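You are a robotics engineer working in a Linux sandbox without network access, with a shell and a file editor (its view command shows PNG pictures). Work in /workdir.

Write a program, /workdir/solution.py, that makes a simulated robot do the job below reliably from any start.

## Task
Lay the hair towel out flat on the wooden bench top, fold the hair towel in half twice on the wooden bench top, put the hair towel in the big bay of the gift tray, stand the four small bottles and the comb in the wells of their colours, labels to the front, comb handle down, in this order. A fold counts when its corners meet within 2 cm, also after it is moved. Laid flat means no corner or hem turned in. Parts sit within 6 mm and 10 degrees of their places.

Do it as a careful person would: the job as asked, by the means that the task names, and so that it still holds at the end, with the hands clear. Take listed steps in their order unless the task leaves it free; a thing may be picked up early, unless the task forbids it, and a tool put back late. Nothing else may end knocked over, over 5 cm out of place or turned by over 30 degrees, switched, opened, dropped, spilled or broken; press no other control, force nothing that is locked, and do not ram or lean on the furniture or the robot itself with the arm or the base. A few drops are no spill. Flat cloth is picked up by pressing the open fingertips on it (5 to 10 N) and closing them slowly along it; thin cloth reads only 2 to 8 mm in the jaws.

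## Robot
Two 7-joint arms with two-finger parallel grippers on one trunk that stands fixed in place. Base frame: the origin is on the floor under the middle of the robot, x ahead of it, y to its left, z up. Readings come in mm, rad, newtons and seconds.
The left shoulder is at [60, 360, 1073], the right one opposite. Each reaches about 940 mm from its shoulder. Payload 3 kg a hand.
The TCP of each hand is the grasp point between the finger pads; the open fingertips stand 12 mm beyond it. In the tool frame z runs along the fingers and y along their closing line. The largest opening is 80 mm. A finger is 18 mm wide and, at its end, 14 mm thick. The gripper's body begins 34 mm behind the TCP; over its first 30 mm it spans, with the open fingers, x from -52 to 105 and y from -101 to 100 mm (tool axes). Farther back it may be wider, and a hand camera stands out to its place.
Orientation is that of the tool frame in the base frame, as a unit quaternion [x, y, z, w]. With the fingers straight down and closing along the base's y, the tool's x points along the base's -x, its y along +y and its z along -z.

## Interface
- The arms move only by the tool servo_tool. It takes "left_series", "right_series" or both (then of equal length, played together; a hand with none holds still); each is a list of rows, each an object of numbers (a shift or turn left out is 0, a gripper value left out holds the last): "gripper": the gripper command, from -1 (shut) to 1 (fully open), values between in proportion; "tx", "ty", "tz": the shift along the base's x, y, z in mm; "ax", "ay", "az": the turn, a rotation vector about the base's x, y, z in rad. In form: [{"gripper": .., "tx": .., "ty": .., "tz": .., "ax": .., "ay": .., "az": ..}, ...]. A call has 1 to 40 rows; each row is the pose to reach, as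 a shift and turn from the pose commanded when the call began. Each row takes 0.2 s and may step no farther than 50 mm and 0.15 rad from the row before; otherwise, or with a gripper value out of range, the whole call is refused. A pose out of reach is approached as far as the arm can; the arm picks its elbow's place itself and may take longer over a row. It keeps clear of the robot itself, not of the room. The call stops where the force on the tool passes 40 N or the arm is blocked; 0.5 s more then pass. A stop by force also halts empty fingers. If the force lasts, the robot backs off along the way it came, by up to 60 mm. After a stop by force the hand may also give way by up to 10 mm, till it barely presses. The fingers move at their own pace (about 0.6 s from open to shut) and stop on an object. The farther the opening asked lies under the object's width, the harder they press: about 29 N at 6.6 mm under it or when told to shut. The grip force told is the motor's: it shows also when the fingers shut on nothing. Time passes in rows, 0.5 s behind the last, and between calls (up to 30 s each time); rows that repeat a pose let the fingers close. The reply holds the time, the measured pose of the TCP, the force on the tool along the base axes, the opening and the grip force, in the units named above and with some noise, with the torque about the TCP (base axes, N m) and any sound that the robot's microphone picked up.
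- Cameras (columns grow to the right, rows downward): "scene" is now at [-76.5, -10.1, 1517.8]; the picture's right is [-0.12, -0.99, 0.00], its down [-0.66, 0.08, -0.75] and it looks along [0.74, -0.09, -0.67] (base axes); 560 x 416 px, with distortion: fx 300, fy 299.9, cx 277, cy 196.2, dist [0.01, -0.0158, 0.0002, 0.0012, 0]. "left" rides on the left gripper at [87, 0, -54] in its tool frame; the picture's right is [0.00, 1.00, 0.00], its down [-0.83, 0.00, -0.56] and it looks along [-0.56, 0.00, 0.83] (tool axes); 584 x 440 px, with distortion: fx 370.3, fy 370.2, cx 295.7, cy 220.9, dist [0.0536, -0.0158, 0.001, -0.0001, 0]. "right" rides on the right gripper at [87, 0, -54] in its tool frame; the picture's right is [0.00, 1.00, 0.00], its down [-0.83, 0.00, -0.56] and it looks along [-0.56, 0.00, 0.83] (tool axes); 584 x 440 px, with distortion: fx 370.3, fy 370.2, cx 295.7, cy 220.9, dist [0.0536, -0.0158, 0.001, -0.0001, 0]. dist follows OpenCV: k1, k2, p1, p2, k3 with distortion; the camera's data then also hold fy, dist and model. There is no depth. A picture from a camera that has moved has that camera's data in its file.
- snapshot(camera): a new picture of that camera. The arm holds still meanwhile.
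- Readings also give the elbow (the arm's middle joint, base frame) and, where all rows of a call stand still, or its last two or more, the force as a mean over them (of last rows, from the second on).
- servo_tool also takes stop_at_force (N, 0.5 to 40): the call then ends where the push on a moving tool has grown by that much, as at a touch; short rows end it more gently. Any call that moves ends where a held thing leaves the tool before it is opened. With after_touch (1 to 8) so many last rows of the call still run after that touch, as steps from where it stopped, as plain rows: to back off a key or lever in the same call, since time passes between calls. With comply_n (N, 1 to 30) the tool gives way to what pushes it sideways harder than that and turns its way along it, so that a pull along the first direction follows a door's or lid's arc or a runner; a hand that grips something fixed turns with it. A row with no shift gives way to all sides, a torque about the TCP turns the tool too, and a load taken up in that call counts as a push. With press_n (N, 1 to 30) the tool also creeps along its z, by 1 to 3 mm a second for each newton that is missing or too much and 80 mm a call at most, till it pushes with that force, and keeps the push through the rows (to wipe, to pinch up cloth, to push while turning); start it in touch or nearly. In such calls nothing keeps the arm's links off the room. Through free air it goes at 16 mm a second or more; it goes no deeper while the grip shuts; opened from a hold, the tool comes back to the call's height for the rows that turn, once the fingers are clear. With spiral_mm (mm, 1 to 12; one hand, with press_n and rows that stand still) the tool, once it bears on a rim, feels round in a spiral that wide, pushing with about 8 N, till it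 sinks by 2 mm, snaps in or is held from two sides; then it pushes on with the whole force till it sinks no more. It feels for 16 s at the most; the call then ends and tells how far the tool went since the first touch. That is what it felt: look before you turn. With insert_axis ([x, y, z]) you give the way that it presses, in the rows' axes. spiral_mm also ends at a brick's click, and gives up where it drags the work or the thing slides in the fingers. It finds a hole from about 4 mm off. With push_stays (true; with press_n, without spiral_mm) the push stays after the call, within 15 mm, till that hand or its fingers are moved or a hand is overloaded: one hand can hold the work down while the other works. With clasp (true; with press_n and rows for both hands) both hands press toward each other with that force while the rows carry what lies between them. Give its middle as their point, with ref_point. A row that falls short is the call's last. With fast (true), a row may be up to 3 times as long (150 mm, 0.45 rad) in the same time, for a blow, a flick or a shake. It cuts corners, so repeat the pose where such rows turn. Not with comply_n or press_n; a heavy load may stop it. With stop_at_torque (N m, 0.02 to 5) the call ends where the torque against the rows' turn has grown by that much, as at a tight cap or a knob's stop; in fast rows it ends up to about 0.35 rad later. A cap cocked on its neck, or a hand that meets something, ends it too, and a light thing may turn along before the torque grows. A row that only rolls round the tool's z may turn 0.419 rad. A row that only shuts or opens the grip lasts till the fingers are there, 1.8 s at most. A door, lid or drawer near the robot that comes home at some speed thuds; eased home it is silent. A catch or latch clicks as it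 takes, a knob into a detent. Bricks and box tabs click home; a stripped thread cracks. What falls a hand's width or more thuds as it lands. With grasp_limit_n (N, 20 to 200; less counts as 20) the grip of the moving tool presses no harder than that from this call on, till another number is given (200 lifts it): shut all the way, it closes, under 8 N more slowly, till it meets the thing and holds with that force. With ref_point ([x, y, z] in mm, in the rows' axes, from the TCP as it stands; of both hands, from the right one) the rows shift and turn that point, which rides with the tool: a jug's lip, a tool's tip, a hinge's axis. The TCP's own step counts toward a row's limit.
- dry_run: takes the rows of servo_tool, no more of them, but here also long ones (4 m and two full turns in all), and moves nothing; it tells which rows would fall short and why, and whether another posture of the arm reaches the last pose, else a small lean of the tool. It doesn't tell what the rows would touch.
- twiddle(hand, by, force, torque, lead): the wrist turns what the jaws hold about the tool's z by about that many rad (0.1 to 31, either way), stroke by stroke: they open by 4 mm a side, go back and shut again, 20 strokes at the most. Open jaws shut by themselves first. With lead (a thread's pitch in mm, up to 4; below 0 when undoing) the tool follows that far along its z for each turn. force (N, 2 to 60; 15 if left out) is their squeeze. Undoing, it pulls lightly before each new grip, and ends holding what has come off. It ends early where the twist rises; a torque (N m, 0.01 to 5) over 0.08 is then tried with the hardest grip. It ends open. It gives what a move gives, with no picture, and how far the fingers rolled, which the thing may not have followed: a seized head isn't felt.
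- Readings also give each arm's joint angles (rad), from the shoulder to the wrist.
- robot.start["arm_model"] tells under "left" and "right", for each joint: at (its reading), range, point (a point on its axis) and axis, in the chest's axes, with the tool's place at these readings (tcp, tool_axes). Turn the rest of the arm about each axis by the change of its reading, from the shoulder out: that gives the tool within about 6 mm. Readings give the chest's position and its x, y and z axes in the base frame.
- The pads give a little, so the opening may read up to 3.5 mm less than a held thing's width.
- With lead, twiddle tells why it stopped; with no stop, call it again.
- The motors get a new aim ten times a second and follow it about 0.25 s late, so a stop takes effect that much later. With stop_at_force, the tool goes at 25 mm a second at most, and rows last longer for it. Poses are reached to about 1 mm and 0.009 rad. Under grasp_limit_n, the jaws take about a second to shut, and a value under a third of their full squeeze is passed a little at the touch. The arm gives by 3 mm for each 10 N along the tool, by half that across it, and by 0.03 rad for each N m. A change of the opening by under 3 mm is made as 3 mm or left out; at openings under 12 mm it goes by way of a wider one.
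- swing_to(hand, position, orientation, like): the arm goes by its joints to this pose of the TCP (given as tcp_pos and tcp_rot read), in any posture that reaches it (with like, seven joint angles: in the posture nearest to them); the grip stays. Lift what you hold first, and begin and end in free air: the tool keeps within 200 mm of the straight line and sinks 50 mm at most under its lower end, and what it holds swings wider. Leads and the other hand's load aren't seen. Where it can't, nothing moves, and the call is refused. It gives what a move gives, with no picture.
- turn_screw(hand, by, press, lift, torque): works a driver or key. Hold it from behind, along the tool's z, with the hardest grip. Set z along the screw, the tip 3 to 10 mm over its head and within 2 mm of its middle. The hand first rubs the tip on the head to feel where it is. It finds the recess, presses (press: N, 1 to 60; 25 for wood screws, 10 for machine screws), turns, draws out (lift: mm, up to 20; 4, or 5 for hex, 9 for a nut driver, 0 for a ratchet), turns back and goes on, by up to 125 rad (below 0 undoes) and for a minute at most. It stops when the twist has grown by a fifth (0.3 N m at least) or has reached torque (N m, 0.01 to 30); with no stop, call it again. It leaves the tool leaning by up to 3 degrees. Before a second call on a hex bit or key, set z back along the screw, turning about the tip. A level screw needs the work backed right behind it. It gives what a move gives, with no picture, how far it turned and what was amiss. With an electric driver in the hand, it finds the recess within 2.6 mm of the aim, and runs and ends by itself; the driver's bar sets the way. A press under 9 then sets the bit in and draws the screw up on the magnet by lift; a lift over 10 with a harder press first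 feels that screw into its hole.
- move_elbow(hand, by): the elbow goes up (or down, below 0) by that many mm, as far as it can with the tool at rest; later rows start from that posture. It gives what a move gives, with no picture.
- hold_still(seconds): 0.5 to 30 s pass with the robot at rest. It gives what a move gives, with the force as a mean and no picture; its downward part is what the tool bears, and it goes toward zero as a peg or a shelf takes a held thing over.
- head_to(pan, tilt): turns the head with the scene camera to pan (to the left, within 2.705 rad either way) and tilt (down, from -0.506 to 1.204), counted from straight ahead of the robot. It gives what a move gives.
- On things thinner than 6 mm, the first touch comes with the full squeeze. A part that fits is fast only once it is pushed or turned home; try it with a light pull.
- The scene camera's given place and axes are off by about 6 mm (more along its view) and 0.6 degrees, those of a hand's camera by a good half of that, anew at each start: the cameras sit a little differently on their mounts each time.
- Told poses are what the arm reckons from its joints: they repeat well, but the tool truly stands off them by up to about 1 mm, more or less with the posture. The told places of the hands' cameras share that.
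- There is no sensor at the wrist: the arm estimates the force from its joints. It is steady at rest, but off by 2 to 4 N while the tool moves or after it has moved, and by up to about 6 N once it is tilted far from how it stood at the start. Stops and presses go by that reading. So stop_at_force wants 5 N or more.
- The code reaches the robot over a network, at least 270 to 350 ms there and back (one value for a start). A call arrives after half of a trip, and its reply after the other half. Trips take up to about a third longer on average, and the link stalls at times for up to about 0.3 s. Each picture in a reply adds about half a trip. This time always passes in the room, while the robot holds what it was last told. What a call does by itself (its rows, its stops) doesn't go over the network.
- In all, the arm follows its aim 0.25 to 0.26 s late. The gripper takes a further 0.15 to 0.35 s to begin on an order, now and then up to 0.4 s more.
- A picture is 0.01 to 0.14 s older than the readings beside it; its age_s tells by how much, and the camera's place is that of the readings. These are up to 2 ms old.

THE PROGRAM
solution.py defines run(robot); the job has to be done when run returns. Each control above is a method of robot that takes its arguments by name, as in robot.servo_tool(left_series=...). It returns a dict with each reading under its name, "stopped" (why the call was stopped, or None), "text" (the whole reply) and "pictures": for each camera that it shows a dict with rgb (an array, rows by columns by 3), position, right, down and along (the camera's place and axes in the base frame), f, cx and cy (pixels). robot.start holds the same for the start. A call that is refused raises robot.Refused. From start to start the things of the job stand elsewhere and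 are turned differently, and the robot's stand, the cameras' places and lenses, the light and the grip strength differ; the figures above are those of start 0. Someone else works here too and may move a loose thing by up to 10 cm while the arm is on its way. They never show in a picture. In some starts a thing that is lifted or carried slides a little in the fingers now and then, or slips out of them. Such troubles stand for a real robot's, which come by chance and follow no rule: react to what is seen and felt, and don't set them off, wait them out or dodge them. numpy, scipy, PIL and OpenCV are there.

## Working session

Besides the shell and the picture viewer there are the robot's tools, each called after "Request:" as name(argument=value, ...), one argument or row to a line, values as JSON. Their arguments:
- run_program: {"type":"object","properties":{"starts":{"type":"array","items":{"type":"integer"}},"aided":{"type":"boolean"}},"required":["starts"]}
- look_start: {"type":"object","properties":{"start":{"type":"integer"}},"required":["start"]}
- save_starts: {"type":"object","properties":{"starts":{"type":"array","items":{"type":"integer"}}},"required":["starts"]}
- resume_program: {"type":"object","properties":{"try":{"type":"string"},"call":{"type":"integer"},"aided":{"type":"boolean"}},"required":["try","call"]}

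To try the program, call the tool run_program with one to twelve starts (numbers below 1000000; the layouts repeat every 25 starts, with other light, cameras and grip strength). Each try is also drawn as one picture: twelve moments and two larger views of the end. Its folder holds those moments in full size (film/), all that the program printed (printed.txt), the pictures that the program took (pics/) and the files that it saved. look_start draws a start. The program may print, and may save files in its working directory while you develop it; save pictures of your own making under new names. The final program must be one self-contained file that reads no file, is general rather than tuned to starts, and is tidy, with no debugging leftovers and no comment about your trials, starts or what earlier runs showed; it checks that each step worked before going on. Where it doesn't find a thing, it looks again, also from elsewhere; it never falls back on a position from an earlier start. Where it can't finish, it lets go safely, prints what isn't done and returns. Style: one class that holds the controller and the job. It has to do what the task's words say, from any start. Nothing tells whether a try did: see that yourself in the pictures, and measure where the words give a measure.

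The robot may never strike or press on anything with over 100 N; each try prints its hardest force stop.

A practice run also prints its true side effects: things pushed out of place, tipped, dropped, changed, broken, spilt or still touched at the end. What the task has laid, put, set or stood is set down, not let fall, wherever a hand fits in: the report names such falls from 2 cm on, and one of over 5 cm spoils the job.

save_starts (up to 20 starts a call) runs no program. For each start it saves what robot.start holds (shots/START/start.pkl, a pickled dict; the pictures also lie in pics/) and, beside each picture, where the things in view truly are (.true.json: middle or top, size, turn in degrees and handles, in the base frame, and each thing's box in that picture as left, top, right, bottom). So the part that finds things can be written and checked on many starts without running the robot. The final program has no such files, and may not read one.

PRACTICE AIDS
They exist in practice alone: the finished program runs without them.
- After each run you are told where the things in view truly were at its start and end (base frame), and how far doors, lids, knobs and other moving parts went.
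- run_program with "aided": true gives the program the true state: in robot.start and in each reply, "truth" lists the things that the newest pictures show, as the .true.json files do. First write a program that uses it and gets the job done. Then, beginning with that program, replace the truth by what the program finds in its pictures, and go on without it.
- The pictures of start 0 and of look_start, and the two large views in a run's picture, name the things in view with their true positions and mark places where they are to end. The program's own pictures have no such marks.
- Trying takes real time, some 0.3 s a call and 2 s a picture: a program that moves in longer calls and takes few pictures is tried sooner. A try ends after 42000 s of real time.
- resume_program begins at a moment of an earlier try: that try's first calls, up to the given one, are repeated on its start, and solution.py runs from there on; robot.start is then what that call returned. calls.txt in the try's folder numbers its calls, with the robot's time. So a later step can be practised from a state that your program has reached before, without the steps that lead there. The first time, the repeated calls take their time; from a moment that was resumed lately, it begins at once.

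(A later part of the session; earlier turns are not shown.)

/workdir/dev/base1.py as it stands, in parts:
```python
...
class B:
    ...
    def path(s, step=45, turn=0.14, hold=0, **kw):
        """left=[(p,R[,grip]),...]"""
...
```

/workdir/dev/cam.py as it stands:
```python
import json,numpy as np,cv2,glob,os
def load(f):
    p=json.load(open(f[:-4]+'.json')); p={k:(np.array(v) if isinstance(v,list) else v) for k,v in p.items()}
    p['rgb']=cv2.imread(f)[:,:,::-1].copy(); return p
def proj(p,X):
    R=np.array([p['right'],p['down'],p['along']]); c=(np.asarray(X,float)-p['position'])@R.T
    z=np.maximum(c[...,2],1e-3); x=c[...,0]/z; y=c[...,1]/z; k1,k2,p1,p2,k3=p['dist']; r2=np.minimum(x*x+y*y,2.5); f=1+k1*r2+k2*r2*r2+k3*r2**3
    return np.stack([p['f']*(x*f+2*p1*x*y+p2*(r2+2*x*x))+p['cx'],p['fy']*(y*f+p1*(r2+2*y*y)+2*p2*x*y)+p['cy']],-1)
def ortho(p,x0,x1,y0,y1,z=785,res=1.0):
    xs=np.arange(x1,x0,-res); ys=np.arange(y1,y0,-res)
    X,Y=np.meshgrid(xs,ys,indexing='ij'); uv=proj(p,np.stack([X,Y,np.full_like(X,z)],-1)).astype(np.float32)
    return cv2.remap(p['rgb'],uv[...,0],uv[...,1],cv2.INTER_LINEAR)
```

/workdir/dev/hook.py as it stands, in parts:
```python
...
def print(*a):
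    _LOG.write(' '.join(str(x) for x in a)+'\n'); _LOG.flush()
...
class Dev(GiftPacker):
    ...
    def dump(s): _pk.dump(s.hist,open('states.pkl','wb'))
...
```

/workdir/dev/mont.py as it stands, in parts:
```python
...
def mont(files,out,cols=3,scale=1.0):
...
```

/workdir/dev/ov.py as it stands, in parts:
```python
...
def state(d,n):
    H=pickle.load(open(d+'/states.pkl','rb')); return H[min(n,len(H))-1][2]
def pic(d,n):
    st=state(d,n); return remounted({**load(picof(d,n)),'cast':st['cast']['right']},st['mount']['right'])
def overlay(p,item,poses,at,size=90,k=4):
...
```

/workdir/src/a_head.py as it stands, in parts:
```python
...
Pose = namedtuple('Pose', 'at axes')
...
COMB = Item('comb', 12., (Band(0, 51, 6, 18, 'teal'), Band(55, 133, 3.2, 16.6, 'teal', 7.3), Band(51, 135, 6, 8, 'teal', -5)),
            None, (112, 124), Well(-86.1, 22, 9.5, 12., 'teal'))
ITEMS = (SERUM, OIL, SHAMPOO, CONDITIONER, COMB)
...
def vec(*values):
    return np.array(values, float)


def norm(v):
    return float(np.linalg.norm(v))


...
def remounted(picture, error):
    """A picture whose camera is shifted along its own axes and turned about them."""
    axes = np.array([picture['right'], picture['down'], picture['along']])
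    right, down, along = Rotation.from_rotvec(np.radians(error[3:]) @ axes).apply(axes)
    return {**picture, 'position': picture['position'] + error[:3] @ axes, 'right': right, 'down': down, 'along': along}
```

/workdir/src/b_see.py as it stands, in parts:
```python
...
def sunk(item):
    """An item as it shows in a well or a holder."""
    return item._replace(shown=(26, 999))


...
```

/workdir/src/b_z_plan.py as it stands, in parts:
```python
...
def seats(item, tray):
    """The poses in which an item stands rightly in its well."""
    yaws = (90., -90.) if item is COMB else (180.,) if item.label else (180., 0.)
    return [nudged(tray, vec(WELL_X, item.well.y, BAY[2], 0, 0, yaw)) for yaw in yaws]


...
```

```bash
cd /workdir && for f in dev/hook.py dev/b3.py dev/full.py dev/lib.py dev/ov.py dev/mk.sh dev/sub.py dev/sv.py dev/pk.py dev/mont.py; do echo "== $f"; cat $f; done; ls runs | tail -30
```

```text
== dev/hook.py

import time as _time, sys as _sys, copy as _copy, pickle as _pk
_LOG=open('log.txt','w')
def print(*a):
    _LOG.write(' '.join(str(x) for x in a)+'\n'); _LOG.flush()
np.set_printoptions(precision=1,suppress=True)
def _f(x):
    if isinstance(x,Corner): return '<%d,%d %d a%d f%.1f>'%(*x.tip,heading(x.into),x.angle,x.flaw)
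    if isinstance(x,dict): return '{'+' '.join('%s:%s'%(str(k)[:5],_f(v)) for k,v in x.items() if k not in('rgb',))+'}' if 'rgb' not in x else 'pic'
    if isinstance(x,np.ndarray): return str(np.round(x,1).tolist()) if x.size<7 else 'arr'
    if isinstance(x,(list,tuple)): return '['+' '.join(_f(v) for v in x)+']'
    if isinstance(x,(float,np.floating)): return '%.2f'%x
    return str(x)
class Dev(GiftPacker):
    n=0; seen={}; hist=[]
    def call(s,control,**a):
        r=GiftPacker.call(s,control,**a); s.n+=1
        for t in r.get('truth',[]): s.seen[t['name']]=t
        if r.get('stopped'): print('   #%d stopped'%s.n,r['stopped'][:110])
        for l in r['text'].split('\n'):
            if 'out of reach' in l or 'sound' in l.lower() or 'thud' in l: print('   #%d'%s.n,l[:170])
        s.hist.append((r.get('t'),r.get('left_tcp_pos'),_copy.deepcopy({k:(tuple(v) if isinstance(v,Pose) else v) for k,v in s.__dict__.items() if k not in('robot','state','hist','last','settled','failed')})))
        if s.n%5==0: s.dump()
        return r
    def picture(s,camera):
        s.last=GiftPacker.picture(s,camera); return s.last
    def keep(s,name,**k):
        p={a:b for a,b in s.last.items() if a not in PALETTE}; p['rgb']=cv2.imencode('.png',p['rgb'])[1]
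        _pk.dump(dict(pic=p,truth=s.seen,**k),open('%s_%03d.pk'%(name,s.n),'wb'))
    def dump(s): _pk.dump(s.hist,open('states.pkl','wb'))
    def restore(s):
        import glob
        st=s.robot.start
        if st['t']<0.01: return False
        for f in sorted(glob.glob('/workdir/runs/*/states.pkl'))[::-1]:
            try: H=_pk.load(open(f,'rb'))
            except Exception: continue
            for t,p,d in H:
                if t is not None and abs(t-st['t'])<0.06 and p is not None and norm(np.subtract(p,st['left_tcp_pos']))<0.6:
                    s.__dict__.update(d); print('restored',f,s.n)
                    s.tray=Pose(*d['tray']) if d.get('tray') else standing((705,d['lane']-105,780),0) if d.get('lane') else None
                    s.mount={h:m if len(m)==6 else np.insert(m,3,(0,0)) for h,m in s.mount.items()}
                    return True
        return False
    def tr(s,item):
        t=s.seen.get({'shampoo':'mini shampoo','conditioner':'mini conditioner','serum':'hair serum'}.get(item.name,item.name))
        return '' if not t else '| T %s z%s y%s t%s'%(t['centre'][:2],t['foot_top_z'][0],t['yaw'],t['tilt'])
    def tw(s):
        t=s.seen.get('hair towel')
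        if not t: return ''
        c=np.array(t['own_corners']); m=max(norm(p[:2]-q[:2]) for p in c for q in c)
        return '%s %.2f'%(c.astype(int).tolist(),t['lies_open'])+(' MAX %.1f'%m if m<80 else '')
def _wrap(name):
    f=getattr(GiftPacker,name)
    def g(s,*a,**k):
        r=None
        try:
            r=f(s,*a,**k); return r
        except Setback as e:
            r='!! '+str(e)[:60]; raise
        finally:
            print('#%d t%.0f %s %s -> %s | w %.1f %.1f |'%(s.n,s.state['t'],name,_f(a) if name not in ('pinch','turn_over','flat_corners','near_hem','fold_once','fold_twice','transfer') else '',_f(r),s.gap('left'),s.gap('right')),s.tw() if name in TW else '')
    setattr(Dev,name,g)
TW='fetch survey pinch drag_out drape turn_over let_go fold_once fold_twice slide lay_in_bay find_packet'.split()
for _n in TW+'close_up top_hem near_hem flat_corners measure_tray transfer'.split():
    if hasattr(GiftPacker,_n): _wrap(_n)
def _which(robot):
    import pickle,glob
    for f in glob.glob('/workdir/shots/*/start.pkl'):
        d=pickle.load(open(f,'rb'))
        if d['left_tcp_pos']==list(robot.start['left_tcp_pos']): return int(f.split('/')[-2])

_fp=Dev.find_packet
def _fp2(s,g,floor=BENCH):
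    try: return _fp(s,g,floor)
    finally: s.keep('packet',guess=tuple(g),floor=floor)
Dev.find_packet=_fp2
== dev/b3.py
def run(robot):
    j=Dev(robot)
    for t in robot.start.get('truth',[]): j.seen[t['name']]=t
    if not j.restore():
        j.glance_at_tray(); print('rough',_f(j.tray.at))
        j.calibrate('right'); j.measure_tray()
    print('tray',_f(j.tray.at),_f(heading(j.tray.axes[:,0])),'mount',j.mount['right'].tolist(),'cast',j.cast['right'])
    try: j.stand_items()
    finally: j.dump()
    j.park('right')
== dev/full.py
def run(robot):
    j=Dev(robot)
    for t in robot.start.get('truth',[]): j.seen[t['name']]=t
    try: j.run()
    finally: j.dump()
== dev/lib.py
import glob,json,sys,pickle
sys.path.insert(0,'/workdir/dev')
for _f in sorted(glob.glob('/workdir/src/[a-y]_*.py'))[:0]: pass
exec(''.join(open(f).read() for f in sorted(glob.glob('/workdir/src/[a-y]_*.py'))))
from cam import load,ortho
from mont import mont
np.set_printoptions(precision=1,suppress=True,linewidth=200)
import os
def picof(d,n):
    calls=[l.split() for l in open(d+'/calls.txt') if l[0].isdigit()]
    snaps=[int(c[0]) for c in calls if 'snapshot' in c]
    files=sorted((f for f in glob.glob(d+'/pics/*.png') if not os.path.basename(f).startswith('000')),key=lambda f:int(os.path.basename(f).split('_')[0]))
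    return files[snaps.index(n)-len(snaps)]
== dev/ov.py
import sys; sys.path.insert(0,'/workdir/dev')
from lib import *
def state(d,n):
    H=pickle.load(open(d+'/states.pkl','rb')); return H[min(n,len(H))-1][2]
def pic(d,n):
    st=state(d,n); return remounted({**load(picof(d,n)),'cast':st['cast']['right']},st['mount']['right'])
def overlay(p,item,poses,at,size=90,k=4):
    u,v=project(p,at).astype(int); x0,y0=u-size,v-size
    im=cv2.warpAffine(p['rgb'][:,:,::-1],np.array([[k,0,-x0*k+(k-1)/2],[0,k,-y0*k+(k-1)/2]],float),(2*size*k,2*size*k),flags=cv2.INTER_CUBIC)
    im=np.clip(im*1.5,0,255).astype(np.uint8)
    for pose,c in zip(poses,[(0,0,255),(0,255,255),(255,0,255)]):
        for q in project(p,placed(pose,item_edges(item,(p['position']-pose.at)@pose.axes)))[:,0]:
            cv2.circle(im,(int((q[0]-x0)*k+(k-1)/2),int((q[1]-y0)*k+(k-1)/2)),1,c,-1)
    return im
== dev/mk.sh
cd /workdir; cat src/[a-y]_*.py dev/hook.py "$@" > solution.py; python3 -m py_compile solution.py
== dev/sub.py
def sub(path, *pairs):
    path='/workdir/src/'+path
    s=open(path).read()
    for a,b in pairs:
        assert s.count(a)==1,(path,a,s.count(a))
        s=s.replace(a,b)
    open(path,'w').write(s)
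== dev/sv.py
import sys; sys.path.insert(0,'/workdir/dev')
from lib import *
NAMES={'shampoo':'mini shampoo','conditioner':'mini conditioner','serum':'hair serum'}
def truth0(k):
    T={}
    for f in glob.glob('/workdir/shots/%d/pics/*.true.json'%(k%25)):
        t=json.load(open(f))
        for x in (t if isinstance(t,list) else t['things']): T[x['name']]=x
    return T
def pairs(pat):
    for d in sorted(glob.glob('/workdir/runs/'+pat)):
        H=pickle.load(open(d+'/states.pkl','rb')); st=H[-1][2]
        fs=sorted(glob.glob(d+'/pics/*_right.png')); P=[json.load(open(f[:-4]+'.json')) for f in fs]
        k=0
        for i in range(len(fs)-1):
            a,b=P[i],P[i+1]
            if abs(a['position'][2]-1263)<8 and abs(b['position'][2]-1166)<8 and abs(a['position'][1]-st['tray'][0][1]+270)<15:
                ps=[remounted({**load(f),'cast':st['cast']['right']},st['mount']['right']) for f in fs[i:i+2]]
                y=st['tray'][0][1]-270
                yield d.split('/')[-1],k,ps,(FRONT-10,y-230),(900,y+165),truth0(int(d.split('start')[1])); k+=1
if __name__=='__main__':
    ims=[]
    for n,k,ps,lo,hi,T in pairs('035*'):
        if k: continue
        pose,m=search_item(COMB,ps,lo,hi); t=T['comb']
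        print(n,k,pose.at-(*t['centre'][:2],788),pose.axes[:,2],'%.0f %.2f'%(heading(pose.axes[:,0]),m),t['yaw'],'true merit %.2f'%best_fit(sunk(COMB),[standing((*t['centre'][:2],788),t['yaw']+a) for a in (90,270)],ps,(4,4,0,0,0,5))[1])
        for p in ps:
            u,v=project(p,vec(*t['centre'])).astype(int); c=p['rgb'][max(v-80,0):v+70,max(u-90,0):u+90,::-1]
            ims.append(cv2.resize(c,None,fx=2,fy=2,interpolation=cv2.INTER_CUBIC))
    mont(ims,'/tmp/m.png',4)
== dev/pk.py
import sys; sys.path.insert(0,'/workdir/dev')
from lib import *
def samples(pat):
    S=[]
    for f in sorted(glob.glob('/workdir/runs/%s/packet_*.pk'%pat)):
        d=pickle.load(open(f,'rb')); p=d['pic']; p['rgb']=cv2.imdecode(p['rgb'],1)
        g=Box(*d['guess']); c=np.array(d['truth']['hair towel']['own_corners']); c=c[np.argsort(c[:,2])]
        ring=towel_outline(p,g.middle-240,g.middle+240,d['floor']+14)
        b=box_round(ring,direction(wrap(cv2.minAreaRect(ring.astype(np.float32))[2],heading(g.along),90.)))
        kind='bay' if d['floor']>781 else 'fold' if abs(g.along[1])>.5 else 'edge'
        S.append(dict(name=f.split('start')[1].replace('/packet','')[:-3],p=p,ring=ring,box=b,c=c,kind=kind,floor=d['floor'],m=max(norm(a[:2]-q[:2]) for a in c for q in c),ctr=np.array(d['truth']['hair towel']['centre'])))
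    return S
def crop(s,res=.4,ext=(-12,62)):
    b=s['box']; side=right_of(b.along); o=b.middle-b.length/2*b.along+b.width/2*side
    u=np.arange(ext[0],ext[1],res); G=o+u[:,None,None]*b.along-u[None,:,None]*side
    uv=project(s['p'],at_height(G,s['floor']+20)).astype(np.float32)
    im=cv2.remap(s['p']['rgb'],uv,None,cv2.INTER_CUBIC)[:,:,::-1].astype(float)
    im=np.clip(im*190/np.percentile(im[...,2],80),0,255).astype(np.uint8).copy()
    for k,q in enumerate(s['c']):
        e=s['p']['position']; q=e+(q-e)*(s['floor']+20-e[2])/(q[2]-e[2])
        cv2.circle(im,(int((-(q[:2]-o)@side-ext[0])/res),int(((q[:2]-o)@b.along-ext[0])/res)),2,[(0,255,0),(0,255,255),(255,255,0),(255,0,0)][k],-1)
    cv2.putText(im,'%.0f %s'%(s['m'],s['name']),(3,im.shape[0]-5),0,.45,(0,255,255),1)
    return im
if __name__=='__main__':
    S=samples(sys.argv[1])
    for kind in ('fold','bay'):
        T=sorted([s for s in S if s['kind']==kind],key=lambda s:s['m'])
        mont([crop(s) for s in T],'/tmp/%s.png'%kind,10)
        print(kind,[(int(s['m']),int(s['box'].length),int(s['box'].width)) for s in T])
        print(np.mean([(s['box'].middle-s['ctr'][:2])@np.array([s['box'].along,right_of(s['box'].along)]).T for s in T if s['m']<20],0))
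== dev/mont.py
import sys,cv2,numpy as np
def mont(files,out,cols=3,scale=1.0):
    ims=[]
    for f in files:
        im=cv2.imread(f) if isinstance(f,str) else f
        if scale!=1: im=cv2.resize(im,None,fx=scale,fy=scale,interpolation=cv2.INTER_CUBIC if scale>1 else cv2.INTER_AREA)
        if isinstance(f,str): cv2.putText(im,'/'.join(f.split('/')[-3:]),(4,14),0,0.45,(0,255,255),1)
        ims.append(im)
    H=max(i.shape[0] for i in ims); W=max(i.shape[1] for i in ims)
    rows=(len(ims)+cols-1)//cols
    M=np.zeros((H*rows,W*cols,3),np.uint8)
    for k,im in enumerate(ims): M[k//cols*H:k//cols*H+im.shape[0],k%cols*W:k%cols*W+im.shape[1]]=im
    cv2.imwrite(out,M)
if __name__=='__main__':
    mont(sys.argv[4:],sys.argv[1],int(sys.argv[2]),float(sys.argv[3]))
037_start14
038_start14
039_start14
040_start14
041_start14
042_start200
042_start202
042_start204
042_start206
042_start209
042_start211
042_start213
042_start215
042_start217
042_start219
042_start221
042_start223
043_start108
043_start112
043_start119
043_start120
043_start122
043_start303
043_start304
043_start307
043_start311
043_start317
043_start321
043_start322
044_start122
```

```bash
cd /workdir && for k in 304 321; do echo "=== $k"; grep -n -i "comb\|Standing" runs/043_start$k/log.txt | cut -c1-220 | head -40; done; sed -n 180,195p runs/043_start122/calls.txt | cut -c1-250; cat runs/044_start122/log.txt | cut -c1-300 | head -30
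```

```text
=== 304
8:  search comb [563.8, -441.5, 788.0] [0.0, 0.0, 1.0] 175.94 0.50
46:  not kept comb [-0.9, -9.4, 0.0] 0.52
47:  search comb [562.8, -450.9, 788.0] [0.0, 0.0, 1.0] 179.76 0.54
48:  inspect comb [562.5, -452.1, 788.0] [-0.1, -0.0, 57.3] -176.25 0.71 0.00 0 | T [563.0, -454.0] z788.0 y-88.0 t0
49:PLAN comb 2.49 6.00 [0.0, -5.0, 112.0] [[562.0, -447.2, 900.0] -86.25 [0.1, 0.0] None] [[828.3, -327.6, 896.0] -0.13 [0.0, 0.0] None]
50:  hover comb [-0.2, 0.7, 0.0] 0.49 | T [563.0, -454.0] z788.0 y-88.0 t0
52:  held comb [0.4, -0.5, 0.0] [-0.0, 0.0, 0.0] 0.50 slid [0.0, -0.5, 0.8] [-0.0, 0.0, -0.0] 0.50 [833.7, -327.5, 820.5] 6.00 | T [837.0, -326.0] z821.0 y0.0 t1
56:  inspect comb [833.0, -331.1, 784.0] [0.7, 0.3, 57.3] 65.27 0.40 0.00 0 | T [838.0, -326.0] z784.0 y0.0 t1
57:  not kept comb [4.5, 1.1, -0.1] 0.28
58:  search comb [816.5, -340.2, 788.0] [0.0, 0.0, 1.0] -36.09 0.48
59:  inspect comb [821.5, -336.8, 788.0] [-2.4, 1.6, 57.2] 40.62 0.11 0.00 0 | T [838.0, -326.0] z784.0 y0.0 t1
60:  hunt comb [818.4, -337.6, 788.0] [0.0, 0.0, 1.0] 0.46
61:  inspect comb [825.2, -334.4, 788.0] [-0.6, 1.2, 57.3] -111.34 0.23 0.00 0 | T [838.0, -326.0] z784.0 y0.0 t1
62:PLAN comb 2.37 6.00 [0.0, -5.0, 112.0] [[819.4, -330.1, 899.9] -21.33 [0.6, -1.2] None] [[828.3, -327.6, 896.0] -0.13 [0.0, 0.0] None]
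63:  hover comb [1.0, -0.8, 0.0] 0.02 | T [838.0, -326.0] z784.0 y0.0 t1
64:#152 t326 transfer  -> !! the comb is not where it was | w 80.1 19.7 | 
65:Standing the things in their wells: the comb is not where it was.
67:  inspect comb [825.5, -329.0, 784.0] [-0.2, 0.1, 57.3] -19.60 0.26 0.00 0 | T [838.0, -326.0] z784.0 y0.0 t1
68:PLAN comb 2.23 6.00 [0.0, -5.0, 112.0] [[823.4, -333.4, 896.0] 70.40 [0.2, -0.1] None] [[829.7, -328.1, 896.0] -0.29 [0.0, 0.0] None]
69:  hover comb [-0.4, 3.7, -0.0] 0.05 | T [838.0, -326.0] z784.0 y0.0 t1
70:#171 t365 transfer  -> !! the comb is not where it was | w 80.1 19.7 | 
71:Standing the things in their wells: the comb is not where it was.
73:  inspect comb [826.4, -326.6, 784.0] [0.1, 0.0, 57.3] -129.36 0.25 0.00 0 | T [838.0, -326.0] z784.0 y0.0 t1
74:PLAN comb 6.12 6.00 [0.0, -5.0, 124.0] [[822.7, -323.4, 908.0] 140.64 [-0.1, -0.0] None] [[829.8, -328.1, 908.0] 179.82 [0.0, 0.0] None]
75:  hover comb [0.7, -0.2, -0.0] 0.02 | T [838.0, -326.0] z784.0 y0.0 t1
76:#191 t409 transfer  -> !! the comb is not where it was | w 80.1 19.6 | 
77:Standing the things in their wells: the comb is not where it was.
79:  not kept comb [4.1, 1.1, -0.0] 0.16
80:  search comb [815.7, -341.2, 788.0] [0.0, 0.0, 1.0] -35.87 0.49
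81:  inspect comb [815.1, -336.8, 788.0] [-0.3, -0.7, 57.3] -129.55 0.16 0.00 0 | T [838.0, -326.0] z784.0 y0.0 t1
82:  hunt comb [816.6, -339.6, 788.0] [0.0, 0.0, 1.0] 0.46
83:  inspect comb [822.1, -336.7, 788.0] [-2.6, 1.5, 57.2] 41.79 0.11 0.00 0 | T [838.0, -326.0] z784.0 y0.0 t1
84:  hunt comb [837.1, -324.5, 784.0] [0.0, -0.0, 1.0] 0.36
85:  inspect comb [836.5, -326.1, 784.0] [2.3, 0.9, 57.2] 63.76 0.39 0.00 0 | T [838.0, -326.0] z784.0 y0.0 t1
86:PLAN comb 10.37 6.00 [0.0, -5.0, 124.0] [[846.0, -326.4, 907.7] -25.90 [17.9, -10.8] None] [[839.7, -328.1, 908.0] -0.16 [22.5, -0.1] None]
87:  hover comb [-1.9, 0.6, 0.1] 0.19 | T [838.0, -326.0] z784.0 y0.0 t1
89:  held comb [-0.4, -0.7, 0.0] [-0.0, -0.1, 0.0] 0.41 slid [10.7, -0.7, -5.8] [-5.3, -0.5, -0.2] 0.45 [834.5, -328.8, 820.6] 3.60 | T [832.0, -328.0] z820.0 y0.0 t1
93:  held comb [-0.6, -0.6, 0.0] [0.0, 0.0, -0.0] 0.41 slid [11.1, -0.3, -11.4] [-5.3, -0.5, -0.2] 0.51 [836.3, -329.5, 819.9] 3.60 | T [834.0, -328.0] z819.0 y1.0 t1
97:  held comb [-1.9, 0.2, 0.0] [-0.0, 0.0, -0.0] 0.42 slid [10.6, 0.2, -7.5] [-5.4, -0.4, -0.2] 0.48 [834.9, -330.5, 819.5] 3.60 | T [833.0, -328.0] z819.0 y0.0 t1
101:  held comb [0.2, 0.3, 0.0] [0.0, -0.1, -0.0] 0.50 slid [11.1, 0.3, -12.0] [-5.3, -0.3, -0.2] 0.51 [834.5, -328.5, 819.5] 3.60 | T [835.0, -327.0] z819.0 y-1.0 t1
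=== 321
8:  search comb [564.4, -450.1, 788.0] [0.0, 0.0, 1.0] 178.00 0.47
45:  inspect comb [563.9, -451.4, 788.0] [-0.2, -0.0, 57.3] -179.97 0.66 0.00 0 | T [563.0, -454.0] z788.0 y-92.0 t0
46:PLAN comb 2.81 6.00 [0.0, -5.0, 112.0] [[563.5, -446.4, 900.0] -89.97 [0.2, 0.0] None] [[828.9, -326.8, 896.0] -0.21 [0.0, 0.0] None]
47:  hover comb [-0.2, 1.0, -0.0] 0.38 | T [563.0, -454.0] z788.0 y-92.0 t0
51:Standing the things in their wells: stopped in row 6 (right hand): the held thing left the tool; the commanded pose is now the measured one.
53:  not kept comb [-3.8, -3.8, -0.0] 0.00
54:  search comb [565.6, -473.4, 813.9] [-0.0, -1.0, -0.1] -2.30 0.66
55:  inspect comb [566.5, -473.1, 811.1] [-2.4, -56.9, -6.6] 177.51 0.63 0.00 0 | T [562.0, -539.0] z780.0 y88.0 t97
56:PLAN comb 24.67 6.00 [0.0, -5.0, 124.0] [[561.2, -596.8, 801.8] -92.36 [2.2, 44.1] None] [[829.7, -326.0, 908.0] -0.22 [52.5, -0.2] None]
57:  hover comb [-1.7, -1.6, -0.2] 0.45 | T [562.0, -539.0] z780.0 y88.0 t97
59:  held comb [0.4, -1.1, 0.0] [0.0, -0.1, 0.0] 0.43 slid [0.1, -0.8, 0.0] [0.1, -0.6, -0.0] 0.40 [835.0, -327.3, 819.4] 5.90 | T [837.0, -327.0] z819.0 y0.0 t0
61:  held comb [0.0, 0.1, -0.4] [0.0, 0.0, -0.0] 0.36 slid [-0.1, -1.8, -36.9] [0.5, 0.2, 15.3] 0.63 [566.3, -473.0, 846.8] 5.90 | T [563.0, -539.0] z815.0 y84.0 t97
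64:Standing the things in their wells: the wells are not where they were.
66:  not kept comb [0.8, -0.6, 4.7] 0.58
67:  search comb [561.0, -607.0, 802.4] [0.1, 1.0, 0.1] 176.79 0.64
68:  inspect comb [561.7, -607.4, 793.3] [3.2, 56.4, 9.3] -3.72 0.50 0.00 0 | T [564.0, -542.0] z780.0 y88.0 t96
69:PLAN comb 14.72 6.00 [0.0, -5.0, 124.0] [[568.4, -486.0, 818.4] 84.97 [-1.3, -50.7] None] [[829.6, -325.7, 908.0] -0.18 [30.0, -0.1] None]
70:  hover comb [0.2, -1.5, -0.2] 0.54 | T [564.0, -542.0] z780.0 y88.0 t96
72:  held comb [-1.1, -0.4, 0.0] [0.0, -0.1, 0.0] 0.57 slid [-0.2, -0.4, -1.1] [0.0, -0.1, 0.0] 0.58 [834.7, -326.2, 819.0] 5.90 | T [838.0, -326.0] z817.0 y0.0 t176
76:  held comb [-0.1, -0.0, 0.0] [0.0, -0.1, -0.0] 0.56 slid [-0.0, -0.0, -0.0] [0.1, -0.1, -0.0] 0.56 [835.2, -326.5, 820.1] 5.90 | T [840.0, -326.0] z818.0 y0.0 t176
80:  held comb [-0.5, -0.1, 0.0] [0.0, -0.1, -0.0] 0.59 slid [-0.1, -0.1, -0.5] [0.0, -0.1, -0.0] 0.59 [835.5, -325.7, 820.2] 5.90 | T [840.0, -325.0] z817.0 y0.0 t176
84:  held comb [0.1, -0.1, -0.0] [0.0, 0.0, 0.0] 0.56 slid [-0.0, -0.1, 0.3] [0.1, 0.0, 0.0] 0.56 [835.2, -325.8, 819.7] 5.90 | T [840.0, -325.0] z817.0 y0.0 t176
90:  held comb [-0.8, 0.1, -0.3] [-0.0, 0.0, -0.0] 0.01 slid [2.2, 14.1, -40.1] [3.4, -4.7, 14.5] 0.37 [561.1, -607.2, 830.6] 0.00 | T [566.0, -537.0] z779.0 y168.0 t97
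92:#199 t431 transfer  -> !! the comb slipped from the fingers | w 79.9 0.0 | 
93:Standing the things in their wells: the comb slipped from the fingers.
95:  inspect comb [565.3, -607.9, 786.4] [1.7, 56.3, 10.7] -5.26 0.30 0.00 0 | T [566.0, -537.0] z779.0 y168.0 t97
96:  not kept comb [1.2, 0.4, -2.4] 0.14
97:  search comb [583.8, -472.0, 796.7] [-0.2, -1.0, -0.1] -86.84 0.49
98:  inspect comb [584.2, -473.6, 800.9] [-11.8, -55.7, -6.7] -163.66 0.66 0.00 0 | T [566.0, -537.0] z779.0 y168.0 t97
180 386.6 s servo_tool
181 387.0 s snapshot
182 390.2 s servo_tool
183 391.9 s servo_tool
184 394.3 s servo_tool
185 398.4 s servo_tool
186 399.8 s servo_tool
187 400.2 s snapshot
188 401.8 s servo_tool
189 403.4 s servo_tool
190 406.9 s servo_tool
191 408.6 s servo_tool
192 410.2 s servo_tool
193 412.9 s servo_tool
194 413.2 s snapshot
195 419.3 s servo_tool
restored /workdir/runs/043_start122/states.pkl 183
start [565.8, -546.2, 900.6] 6.0 39.1 | T [567.0, -556.0] z788.0 y-85.0 t0
up30 [565.9, -546.0, 930.8] 4.8 39.1 | T [567.0, -554.0] z787.0 y-85.0 t5
up60 [565.5, -546.5, 959.8] 4.8 38.7 | T [566.0, -554.0] z816.0 y-85.0 t5
up90 [566.2, -546.4, 990.9] 4.8 38.4 | T [567.0, -554.0] z847.0 y-84.0 t5
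up120 [565.6, -546.4, 1020.5] 4.8 38.8 | T [566.0, -554.0] z877.0 y-84.0 t5
up150 [566.5, -545.4, 1050.5] 4.8 38.9 | T [567.0, -553.0] z907.0 y-84.0 t5
out [664.2, -546.8, 1050.8] 4.8 38.9 | T [665.0, -555.0] z907.0 y-84.0 t5
in [565.8, -546.7, 1049.7] 4.8 39.1 | T [566.0, -554.0] z907.0 y-84.0 t5
   #200 stopped stopped in row 5 (right hand): the force on the tool changed by as much as was asked; the commanded pose now l
down [566.4, -546.3, 930.9] 4.8 39.0 | T [566.0, -553.0] z787.0 y-84.0 t6
up30 [566.8, -545.4, 959.9] 0.0 30.3 | T [575.0, -640.0] z780.0 y95.0 t97
up60 [567.2, -545.6, 991.2] 0.0 30.7 | T [575.0, -640.0] z780.0 y95.0 t97
up90 [566.7, -545.9, 1020.7] 0.0 30.9 | T [575.0, -640.0] z780.0 y95.0 t97
up120 [566.7, -545.0, 1050.9] 0.0 29.9 | T [575.0, -640.0] z780.0 y95.0 t97
up150 [567.2, -545.3, 1080.9] 0.0 30.0 | T [575.0, -640.0] z780.0 y95.0 t97
out [666.7, -545.3, 1081.3] 0.0 30.2 | T [575.0, -640.0] z780.0 y95.0 t97
in [566.9, -545.6, 1080.0] 0.0 30.5 | T [575.0, -640.0] z780.0 y95.0 t97
down [566.9, -545.2, 930.9] 0.0 30.0 | T [575.0, -640.0] z780.0 y95.0 t97
up30 [566.9, -545.7, 960.9] 0.0 30.0 | T [575.0, -640.0] z780.0 y95.0 t97
up60 [567.3, -544.8, 991.3] 0.0 30.5 | T [575.0, -640.0] z780.0 y95.0 t97
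up90 [566.9, -546.0, 1021.3] 0.0 29.9 | T [575.0, -640.0] z780.0 y95.0 t97
up120 [566.8, -544.9, 1050.6] 0.0 30.5 | T [575.0, -640.0] z780.0 y95.0 t97
up150 [567.0, -545.0, 1081.7] 0.0 30.1 | T [575.0, -640.0] z780.0 y95.0 t97
out [667.1, -544.9, 1081.5] 0.0 30.4 | T [575.0, -640.0] z780.0 y95.0 t97
in [566.2, -545.2, 1079.8] 0.0 29.8 | T [575.0, -640.0] z780.0 y95.0 t97
down [566.6, -544.6, 930.7] 0.0 29.6 | T [575.0, -640.0] z780.0 y95.0 t97
up30 [566.5, -544.9, 961.0] 0.0 30.6 | T [575.0, -640.0] z780.0 y95.0 t97
up60 [567.0, -544.9, 990.3] 0.0 30.6 | T [575.0, -640.0] z780.0 y95.0 t97
up90 [566.7, -544.4, 1021.3] 0.0 30.5 | T [575.0, -640.0] z780.0 y95.0 t97
```

```bash
cd /workdir && cat dev/b5.py; python3 - <<'E'
import json,glob
for f in sorted(glob.glob('shots/0/pics/*.true.json')):
    t=json.load(open(f))
    for x in (t if isinstance(t,list) else t['things']):
        print(json.dumps(x)[:420])
    break
E
```

```text
def run(robot):
    j=Dev(robot); j.restore()
    for t in robot.start.get('truth',[]): j.seen[t['name']]=t
    def show(tag):
        j.picture('right'); print(tag,_f(j.tcp('right')),j.gap('right'),j.state['right_grip_force'],j.tr(COMB))
    show('start')
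    p=j.tcp('right')
    for k in range(5):
        for z in (30,60,90,120,150):
            s=j.move({'right':Aim(p+(0,0,z),None,j.tilt('right'))},step=30.); show('up%d'%z)
            if s: print(j.state['text']); return
        s=j.move({'right':Aim(p+(100,0,150))},step=30.); show('out')
        s=j.move({'right':Aim(p+(0,0,150))},step=30.); show('in')
        j.move({'right':Aim(p+(0,0,40))},step=30.); j.move({'right':Aim(p)},step=5.,stop_at_force=6.); show('down')
        j.release(6.); j.call('servo_tool', right_series=[{'gripper': -1.}] * 2, grasp_limit_n=40.); p=j.tcp('right')
{"name": "hair towel", "centre": [697.0, -17.0, 808.0], "corners": [[745.0, -96.0, 787.0], [828.0, -23.0, 794.0], [643.0, 95.0, 783.0], [578.0, -14.0, 783.0]], "top_z": 867.0, "own_corners": [[811.0, -5.0, 783.0], [679.0, -41.0, 783.0], [643.0, 95.0, 783.0], [702.0, -101.0, 783.0]], "lies_open": 0.21, "box": [163, 93, 357, 315]}
{"name": "wooden bench top", "top": [770.0, -250.0, 780.0], "size": [1480.0, 490.0], "yaw": -90.0}
{"name": "big bay of the gift tray", "top": [667.0, -340.0, 784.0], "size": [202.0, 252.0], "yaw": -90.0}
{"name": "mini shampoo", "centre": [574.0, -681.0, 833.0], "size": [37.0, 23.0, 106.0], "yaw": 14.0, "tilt": 0, "foot_top_z": [780.0, 886.0]}
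{"name": "mini conditioner", "centre": [628.0, -595.0, 841.0], "size": [37.0, 23.0, 106.0], "yaw": -105.0, "tilt": 0, "foot_top_z": [788.0, 894.0]}
{"name": "hair oil", "centre": [719.0, -581.0, 821.0], "size": [28.0, 28.0, 83.0], "yaw": 129.0, "tilt": 0, "foot_top_z": [780.0, 863.0]}
{"name": "hair serum", "centre": [568.0, -615.0, 833.0], "size": [20.0, 20.0, 91.0], "yaw": -90.0, "tilt": 0, "foot_top_z": [788.0, 879.0]}
{"name": "comb", "centre": [568.0, -559.0, 855.0], "size": [25.0, 6.0, 135.0], "yaw": -90.0, "tilt": 0, "foot_top_z": [788.0, 923.0]}
```

```bash
cd /workdir && ls runs/043_start304 runs/043_start304/pics | head -30; ls runs/043_start304/pics | wc -l; sed -n 130,150p runs/043_start304/calls.txt; cat runs/043_start304/log.txt | sed -n 40,58p | cut -c1-250
```

```text
runs/043_start304:
calls.txt
film
film.png
log.txt
pics
printed.txt
solution.py
states.pkl

runs/043_start304/pics:
000_left.json
000_left.png
000_right.json
000_right.png
000_scene.json
000_scene.png
004_scene.json
004_scene.png
007_right.json
007_right.png
009_right.json
009_right.png
012_right.json
012_right.png
015_right.json
015_right.png
017_right.json
017_right.png
020_right.json
218
130 285.8 s servo_tool
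131 287.9 s servo_tool
132 288.2 s snapshot
133 291.7 s servo_tool
134 292.0 s snapshot
135 295.2 s servo_tool
136 295.6 s snapshot
137 298.8 s servo_tool
138 299.2 s snapshot
139 303.4 s servo_tool
140 303.7 s snapshot
141 307.1 s servo_tool
142 307.5 s snapshot
143 310.8 s servo_tool
144 311.1 s snapshot
145 314.4 s servo_tool
146 314.7 s snapshot
147 318.6 s servo_tool
148 319.0 s snapshot
149 322.4 s servo_tool
150 322.8 s snapshot
  shut 17.50 18 22.10 [-0.4, -0.2, 0.3]
  held serum [2.0, -0.3, -0.0] [-1.0, -0.1, -0.0] 0.37 slid [3.0, 0.8, 0.3] [-2.0, -1.2, -0.0] 0.39 [832.7, -293.2, 819.2] 17.30 | T [833.0, -293.0] z820.0 y0.0 t0
  tray [1.6, -0.2, 0.0] 0.58 [834.9, -293.6, 784.0]
  down  [-0.4, 0.1, -0.3] [-1.40 2.10 -2.40]
#105 t236 transfer  -> None | w 80.1 30.4 | 
  inspect serum [835.3, -294.4, 784.0] [-1.0, -0.0, 57.3] -0.13 0.51 11.72 -3.00 | T [834.0, -293.0] z784.0 y0.0 t0
  not kept comb [-0.9, -9.4, 0.0] 0.52
  search comb [562.8, -450.9, 788.0] [0.0, 0.0, 1.0] 179.76 0.54
  inspect comb [562.5, -452.1, 788.0] [-0.1, -0.0, 57.3] -176.25 0.71 0.00 0 | T [563.0, -454.0] z788.0 y-88.0 t0
PLAN comb 2.49 6.00 [0.0, -5.0, 112.0] [[562.0, -447.2, 900.0] -86.25 [0.1, 0.0] None] [[828.3, -327.6, 896.0] -0.13 [0.0, 0.0] None]
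  hover comb [-0.2, 0.7, 0.0] 0.49 | T [563.0, -454.0] z788.0 y-88.0 t0
  shut 6.00 6.00 37.30 [0.5, 0.1, 0.2]
  held comb [0.4, -0.5, 0.0] [-0.0, 0.0, 0.0] 0.50 slid [0.0, -0.5, 0.8] [-0.0, 0.0, -0.0] 0.50 [833.7, -327.5, 820.5] 6.00 | T [837.0, -326.0] z821.0 y0.0 t1
  tray [0.9, -0.7, 0.0] 0.66 [834.2, -328.3, 784.0]
  down  [0.0, 0.0, -0.2] [-1.50 2.30 -0.30]
#129 t284 transfer  -> None | w 80.1 19.0 | 
  inspect comb [833.0, -331.1, 784.0] [0.7, 0.3, 57.3] 65.27 0.40 0.00 0 | T [838.0, -326.0] z784.0 y0.0 t1
  not kept comb [4.5, 1.1, -0.1] 0.28
  search comb [816.5, -340.2, 788.0] [0.0, 0.0, 1.0] -36.09 0.48
```

```bash
cd /workdir && cat > /tmp/a.py <<'E'
import sys; sys.path.insert(0,'/workdir/dev')
from ov import *
d='runs/043_start304'
ims=[]
for n in (132,134):
    p=pic(d,n)
    st=state(d,n); tray=Pose(*st['tray'])
    ims.append(cv2.resize(p['rgb'][:,:,::-1],None,fx=1.25,fy=1.25))
    ims.append(overlay(p,sunk(COMB),[seats(COMB,tray)[0]],vec(835,-326,860),size=92,k=3))
mont(ims,'/tmp/m.png',2)
E
python3 /tmp/a.py
```

```text
(no output)
```

View /tmp/m.png

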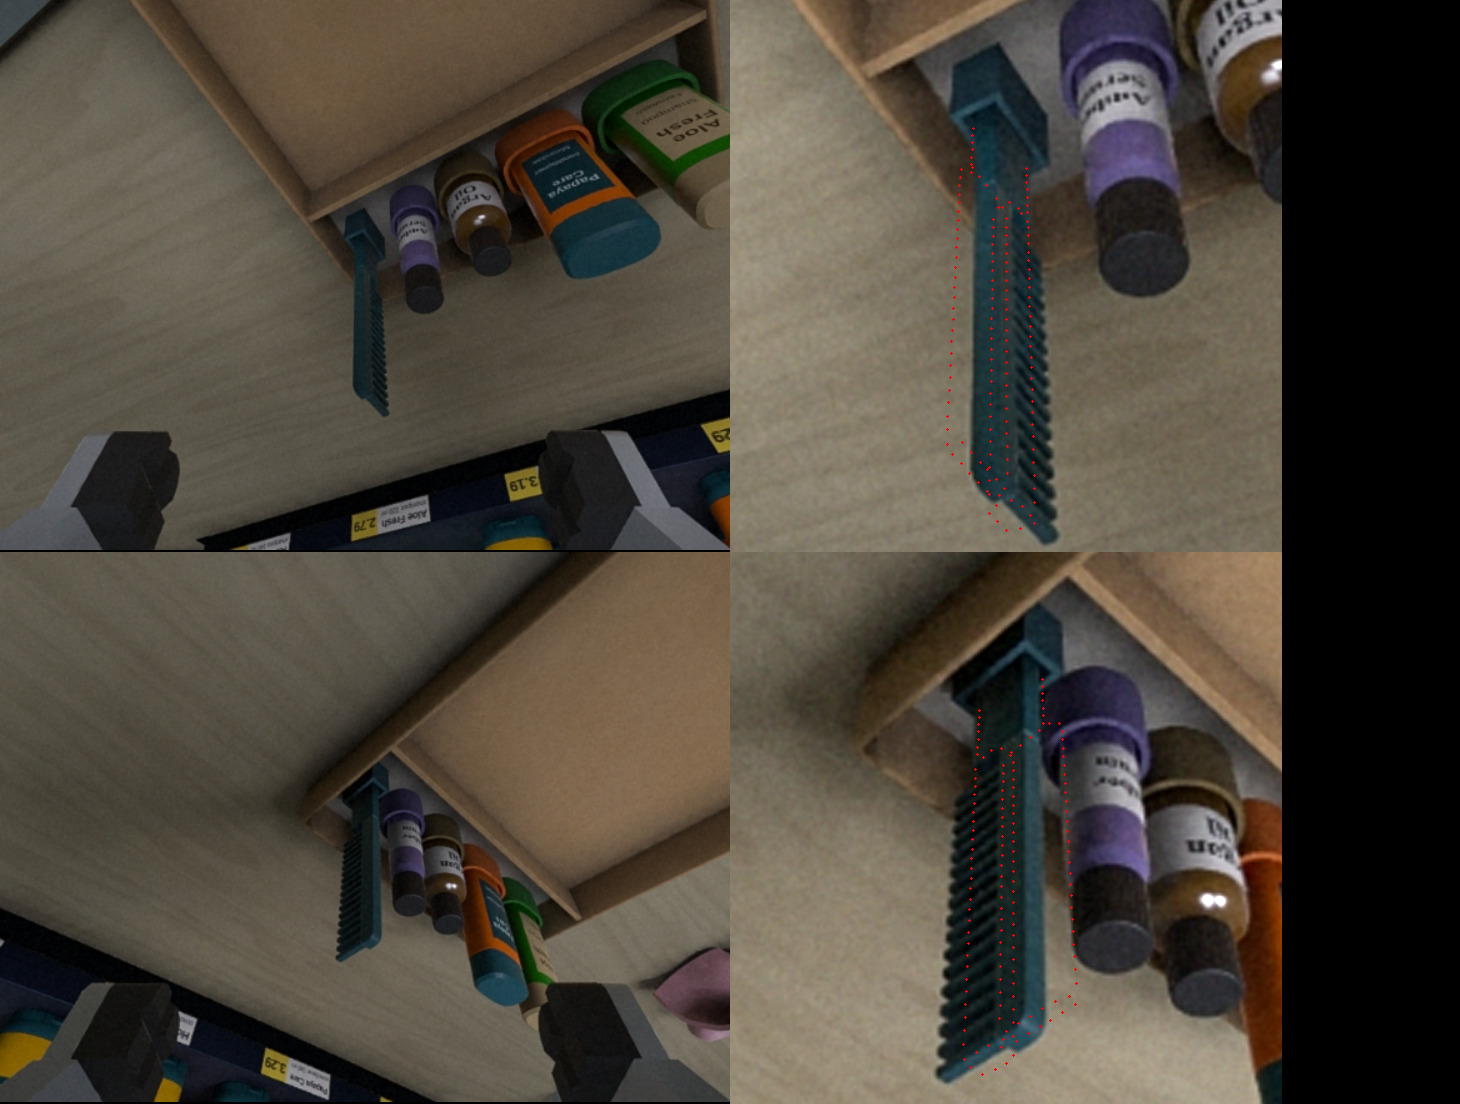

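```bash
cd /workdir && cat > dev/ins.py <<'E'
import sys,re; sys.path.insert(0,'/workdir/dev')
from lib import *
BY={i.name:i for i in ITEMS}
def old_samples(pat):
    S=[]
    for d in sorted(glob.glob('/workdir/runs/'+pat)):
        H=pickle.load(open(d+'/states.pkl','rb'))
        calls=[l.split() for l in open(d+'/calls.txt') if l[0].isdigit()]
        snaps=[int(c[0]) for c in calls if 'snapshot' in c]
        files=sorted((f for f in glob.glob(d+'/pics/*.png') if not os.path.basename(f).startswith('000')),key=lambda f:int(os.path.basename(f).split('_')[0]))
        files=files[-len(snaps):]
        J=[json.load(open(f[:-4]+'.json')) for f in files]
        pairs=[]
        for i in range(len(J)-1):
            t=[np.add(j['position'],260*np.array(j['along'])) for j in J[i:i+2]]
            if snaps[i+1]-snaps[i]==2 and norm(t[0]-t[1])<12 and norm(np.subtract(J[i]['position'],J[i+1]['position']))>40: pairs.append((i,t[0]))
        k=0
        for l in open(d+'/log.txt'):
            m=re.match(r'  inspect (.*?) (\[.*?\]) (\[.*?\]) (\S+) (\S+) (\S+) (\S+) \| T (\[.*?\]) z(\S+) y(\S+) t(\S+)',l)
            if not m: continue
            at=np.array(eval(m[2])); ax=np.array(eval(m[3]))/57.3; tgt=at+50*ax
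            for kk in range(k,min(k+3,len(pairs))):
                i,t=pairs[kk]
                if norm((t-tgt)[:2])<25:
                    k=kk+1; st=H[min(snaps[i],len(H))-1][2]
                    S.append(dict(name=d.split('start')[1]+'_%d'%snaps[i],item=m[1],files=files[i:i+2],st=st,at=at,ax=ax,hd=float(m[4]),merit=float(m[5]),T=np.array(eval(m[8])),z=float(m[9]),yaw=float(m[10]),tilt=float(m[11])))
                    break
    return S
def pics(s): return [remounted({**load(f),'cast':s['st']['cast']['right']},s['st']['mount']['right']) for f in s['files']]
if __name__=='__main__':
    S=old_samples('043*'); pickle.dump(S,open('/tmp/ins.pk','wb'))
    print(len(S))
    for s in S:
        if s['item']=='comb': print(s['name'],s['at'],s['ax'],s['hd'],s['merit'],'|',s['T'],s['z'],s['yaw'],s['tilt'])
E
python3 dev/ins.py
```

```text
150
108_138 [ 568.1 -455.4  788. ] [-0.  0.  1.] -177.86 0.7 | [ 568. -459.] 788.0 -90.0 0.0
108_154 [ 832.1 -326.1  784. ] [0. 0. 1.] -90.55 0.39 | [ 836. -326.] 784.0 0.0 0.0
112_119 [ 567.1 -355.2  788. ] [-0.  0.  1.] -178.0 0.69 | [ 568. -359.] 788.0 -90.0 0.0
112_135 [ 836.6 -225.8  784. ] [-0.  0.  1.] 45.57 0.24 | [ 848. -221.] 783.0 0.0 15.0
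112_147 [ 820.  -242.6  788. ] [ 0. -0.  1.] 47.88 0.11 | [ 848. -221.] 783.0 0.0 15.0
112_155 [ 837.2 -254.8  833.8] [ 0.4  0.9 -0.1] 162.22 0.1 | [ 848. -221.] 783.0 0.0 15.0
112_159 [ 832.9 -224.1  783.8] [-0.  0.  1.] -95.89 0.25 | [ 848. -221.] 783.0 0.0 15.0
119_116 [ 563.9 -400.4  788. ] [-0. -0.  1.] -176.54 0.69 | [ 564. -403.] 788.0 -88.0 0.0
119_132 [ 832.1 -277.1  784. ] [ 0. -0.  1.] -90.18 0.46 | [ 836. -276.] 784.0 0.0 1.0
120_177 [ 567.6 -455.6  788. ] [-0.  0.  1.] -178.0 0.7 | [ 568. -459.] 788.0 -90.0 0.0
120_193 [ 831.  -327.5  784. ] [0. 0. 1.] -89.88 0.48 | [ 835. -327.] 784.0 0.0 0.0
122_155 [ 567.3 -554.9  788. ] [0. 0. 1.] -177.54 0.62 | [ 568. -559.] 788.0 -90.0 0.0
122_177 [ 566.6 -551.9  788. ] [0. 0. 1.] -175.03 0.65 | [ 567. -556.] 788.0 -87.0 0.0
122_210 [ 660.4 -438.2  811.1] [1.  0.2 0.1] -77.15 0.12 | [ 769. -424.] 784.0 0.0 105.0
122_218 [ 834.2 -425.2  833. ] [-1.   0.  -0.2] -92.13 0.31 | [ 769. -424.] 784.0 0.0 105.0
122_230 [ 673.9 -437.8  812.8] [1.  0.2 0.1] -76.18 0.14 | [ 769. -424.] 784.0 0.0 105.0
122_238 [ 701.8 -419.4  818.5] [ 1.  -0.   0.1] -91.71 0.33 | [ 769. -424.] 784.0 0.0 105.0
303_137 [ 569.  -354.8  788. ] [-0. -0.  1.] -177.77 0.69 | [ 568. -359.] 788.0 -90.0 0.0
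303_153 [ 836.1 -225.8  784. ] [-0.  0.  1.] 89.0 0.57 | [ 832. -226.] 784.0 180.0 0.0
304_116 [ 562.5 -452.1  788. ] [-0. -0.  1.] -176.25 0.71 | [ 563. -454.] 788.0 -88.0 0.0
304_132 [ 833.  -331.1  784. ] [0. 0. 1.] 65.27 0.4 | [ 838. -326.] 784.0 0.0 1.0
304_140 [ 821.5 -336.8  788. ] [-0.  0.  1.] 40.62 0.11 | [ 838. -326.] 784.0 0.0 1.0
304_148 [ 825.2 -334.4  788. ] [-0.  0.  1.] -111.34 0.23 | [ 838. -326.] 784.0 0.0 1.0
304_167 [ 825.5 -329.   784. ] [-0.  0.  1.] -19.6 0.26 | [ 838. -326.] 784.0 0.0 1.0
304_186 [ 826.4 -326.6  784. ] [0. 0. 1.] -129.36 0.25 | [ 838. -326.] 784.0 0.0 1.0
304_206 [ 815.1 -336.8  788. ] [-0. -0.  1.] -129.55 0.16 | [ 838. -326.] 784.0 0.0 1.0
304_214 [ 822.1 -336.7  788. ] [-0.  0.  1.] 41.79 0.11 | [ 838. -326.] 784.0 0.0 1.0
304_218 [ 836.5 -326.1  784. ] [0. 0. 1.] 63.76 0.39 | [ 838. -326.] 784.0 0.0 1.0
307_113 [ 563.8 -453.2  788. ] [-0. -0.  1.] -177.95 0.63 | [ 564. -456.] 788.0 -90.0 0.0
307_129 [ 833.  -327.5  784. ] [0. 0. 1.] -90.45 0.43 | [ 837. -327.] 784.0 0.0 0.0
311_116 [ 569.3 -556.3  788. ] [-0. -0.  1.] -178.6 0.65 | [ 568. -559.] 788.0 -90.0 0.0
311_132 [ 835.5 -426.7  784. ] [-0. -0.  1.] -90.63 0.43 | [ 837. -426.] 784.0 0.0 1.0
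317_115 [ 567.8 -455.5  788. ] [-0. -0.  1.] -177.77 0.7 | [ 568. -459.] 788.0 -90.0 0.0
317_131 [ 831.7 -327.4  784. ] [ 0. -0.  1.] -90.28 0.43 | [ 836. -328.] 784.0 0.0 0.0
321_115 [ 563.9 -451.4  788. ] [-0. -0.  1.] -179.97 0.66 | [ 563. -454.] 788.0 -92.0 0.0
321_137 [ 566.5 -473.1  811.1] [-0.  -1.  -0.1] 177.51 0.63 | [ 562. -539.] 780.0 88.0 97.0
321_169 [ 561.7 -607.4  793.3] [0.1 1.  0.2] -3.72 0.5 | [ 564. -542.] 780.0 88.0 96.0
321_214 [ 565.3 -607.9  786.4] [0.  1.  0.2] -5.26 0.3 | [ 566. -537.] 779.0 168.0 97.0
321_222 [ 584.2 -473.6  800.9] [-0.2 -1.  -0.1] -163.66 0.66 | [ 566. -537.] 779.0 168.0 97.0
322_157 [ 568.2 -554.6  788. ] [-0. -0.  1.] -177.9 0.68 | [ 568. -559.] 788.0 -90.0 0.0
322_173 [ 833.7 -424.7  784. ] [0. 0. 1.] -90.38 0.44 | [ 837. -425.] 784.0 0.0 0.0
```

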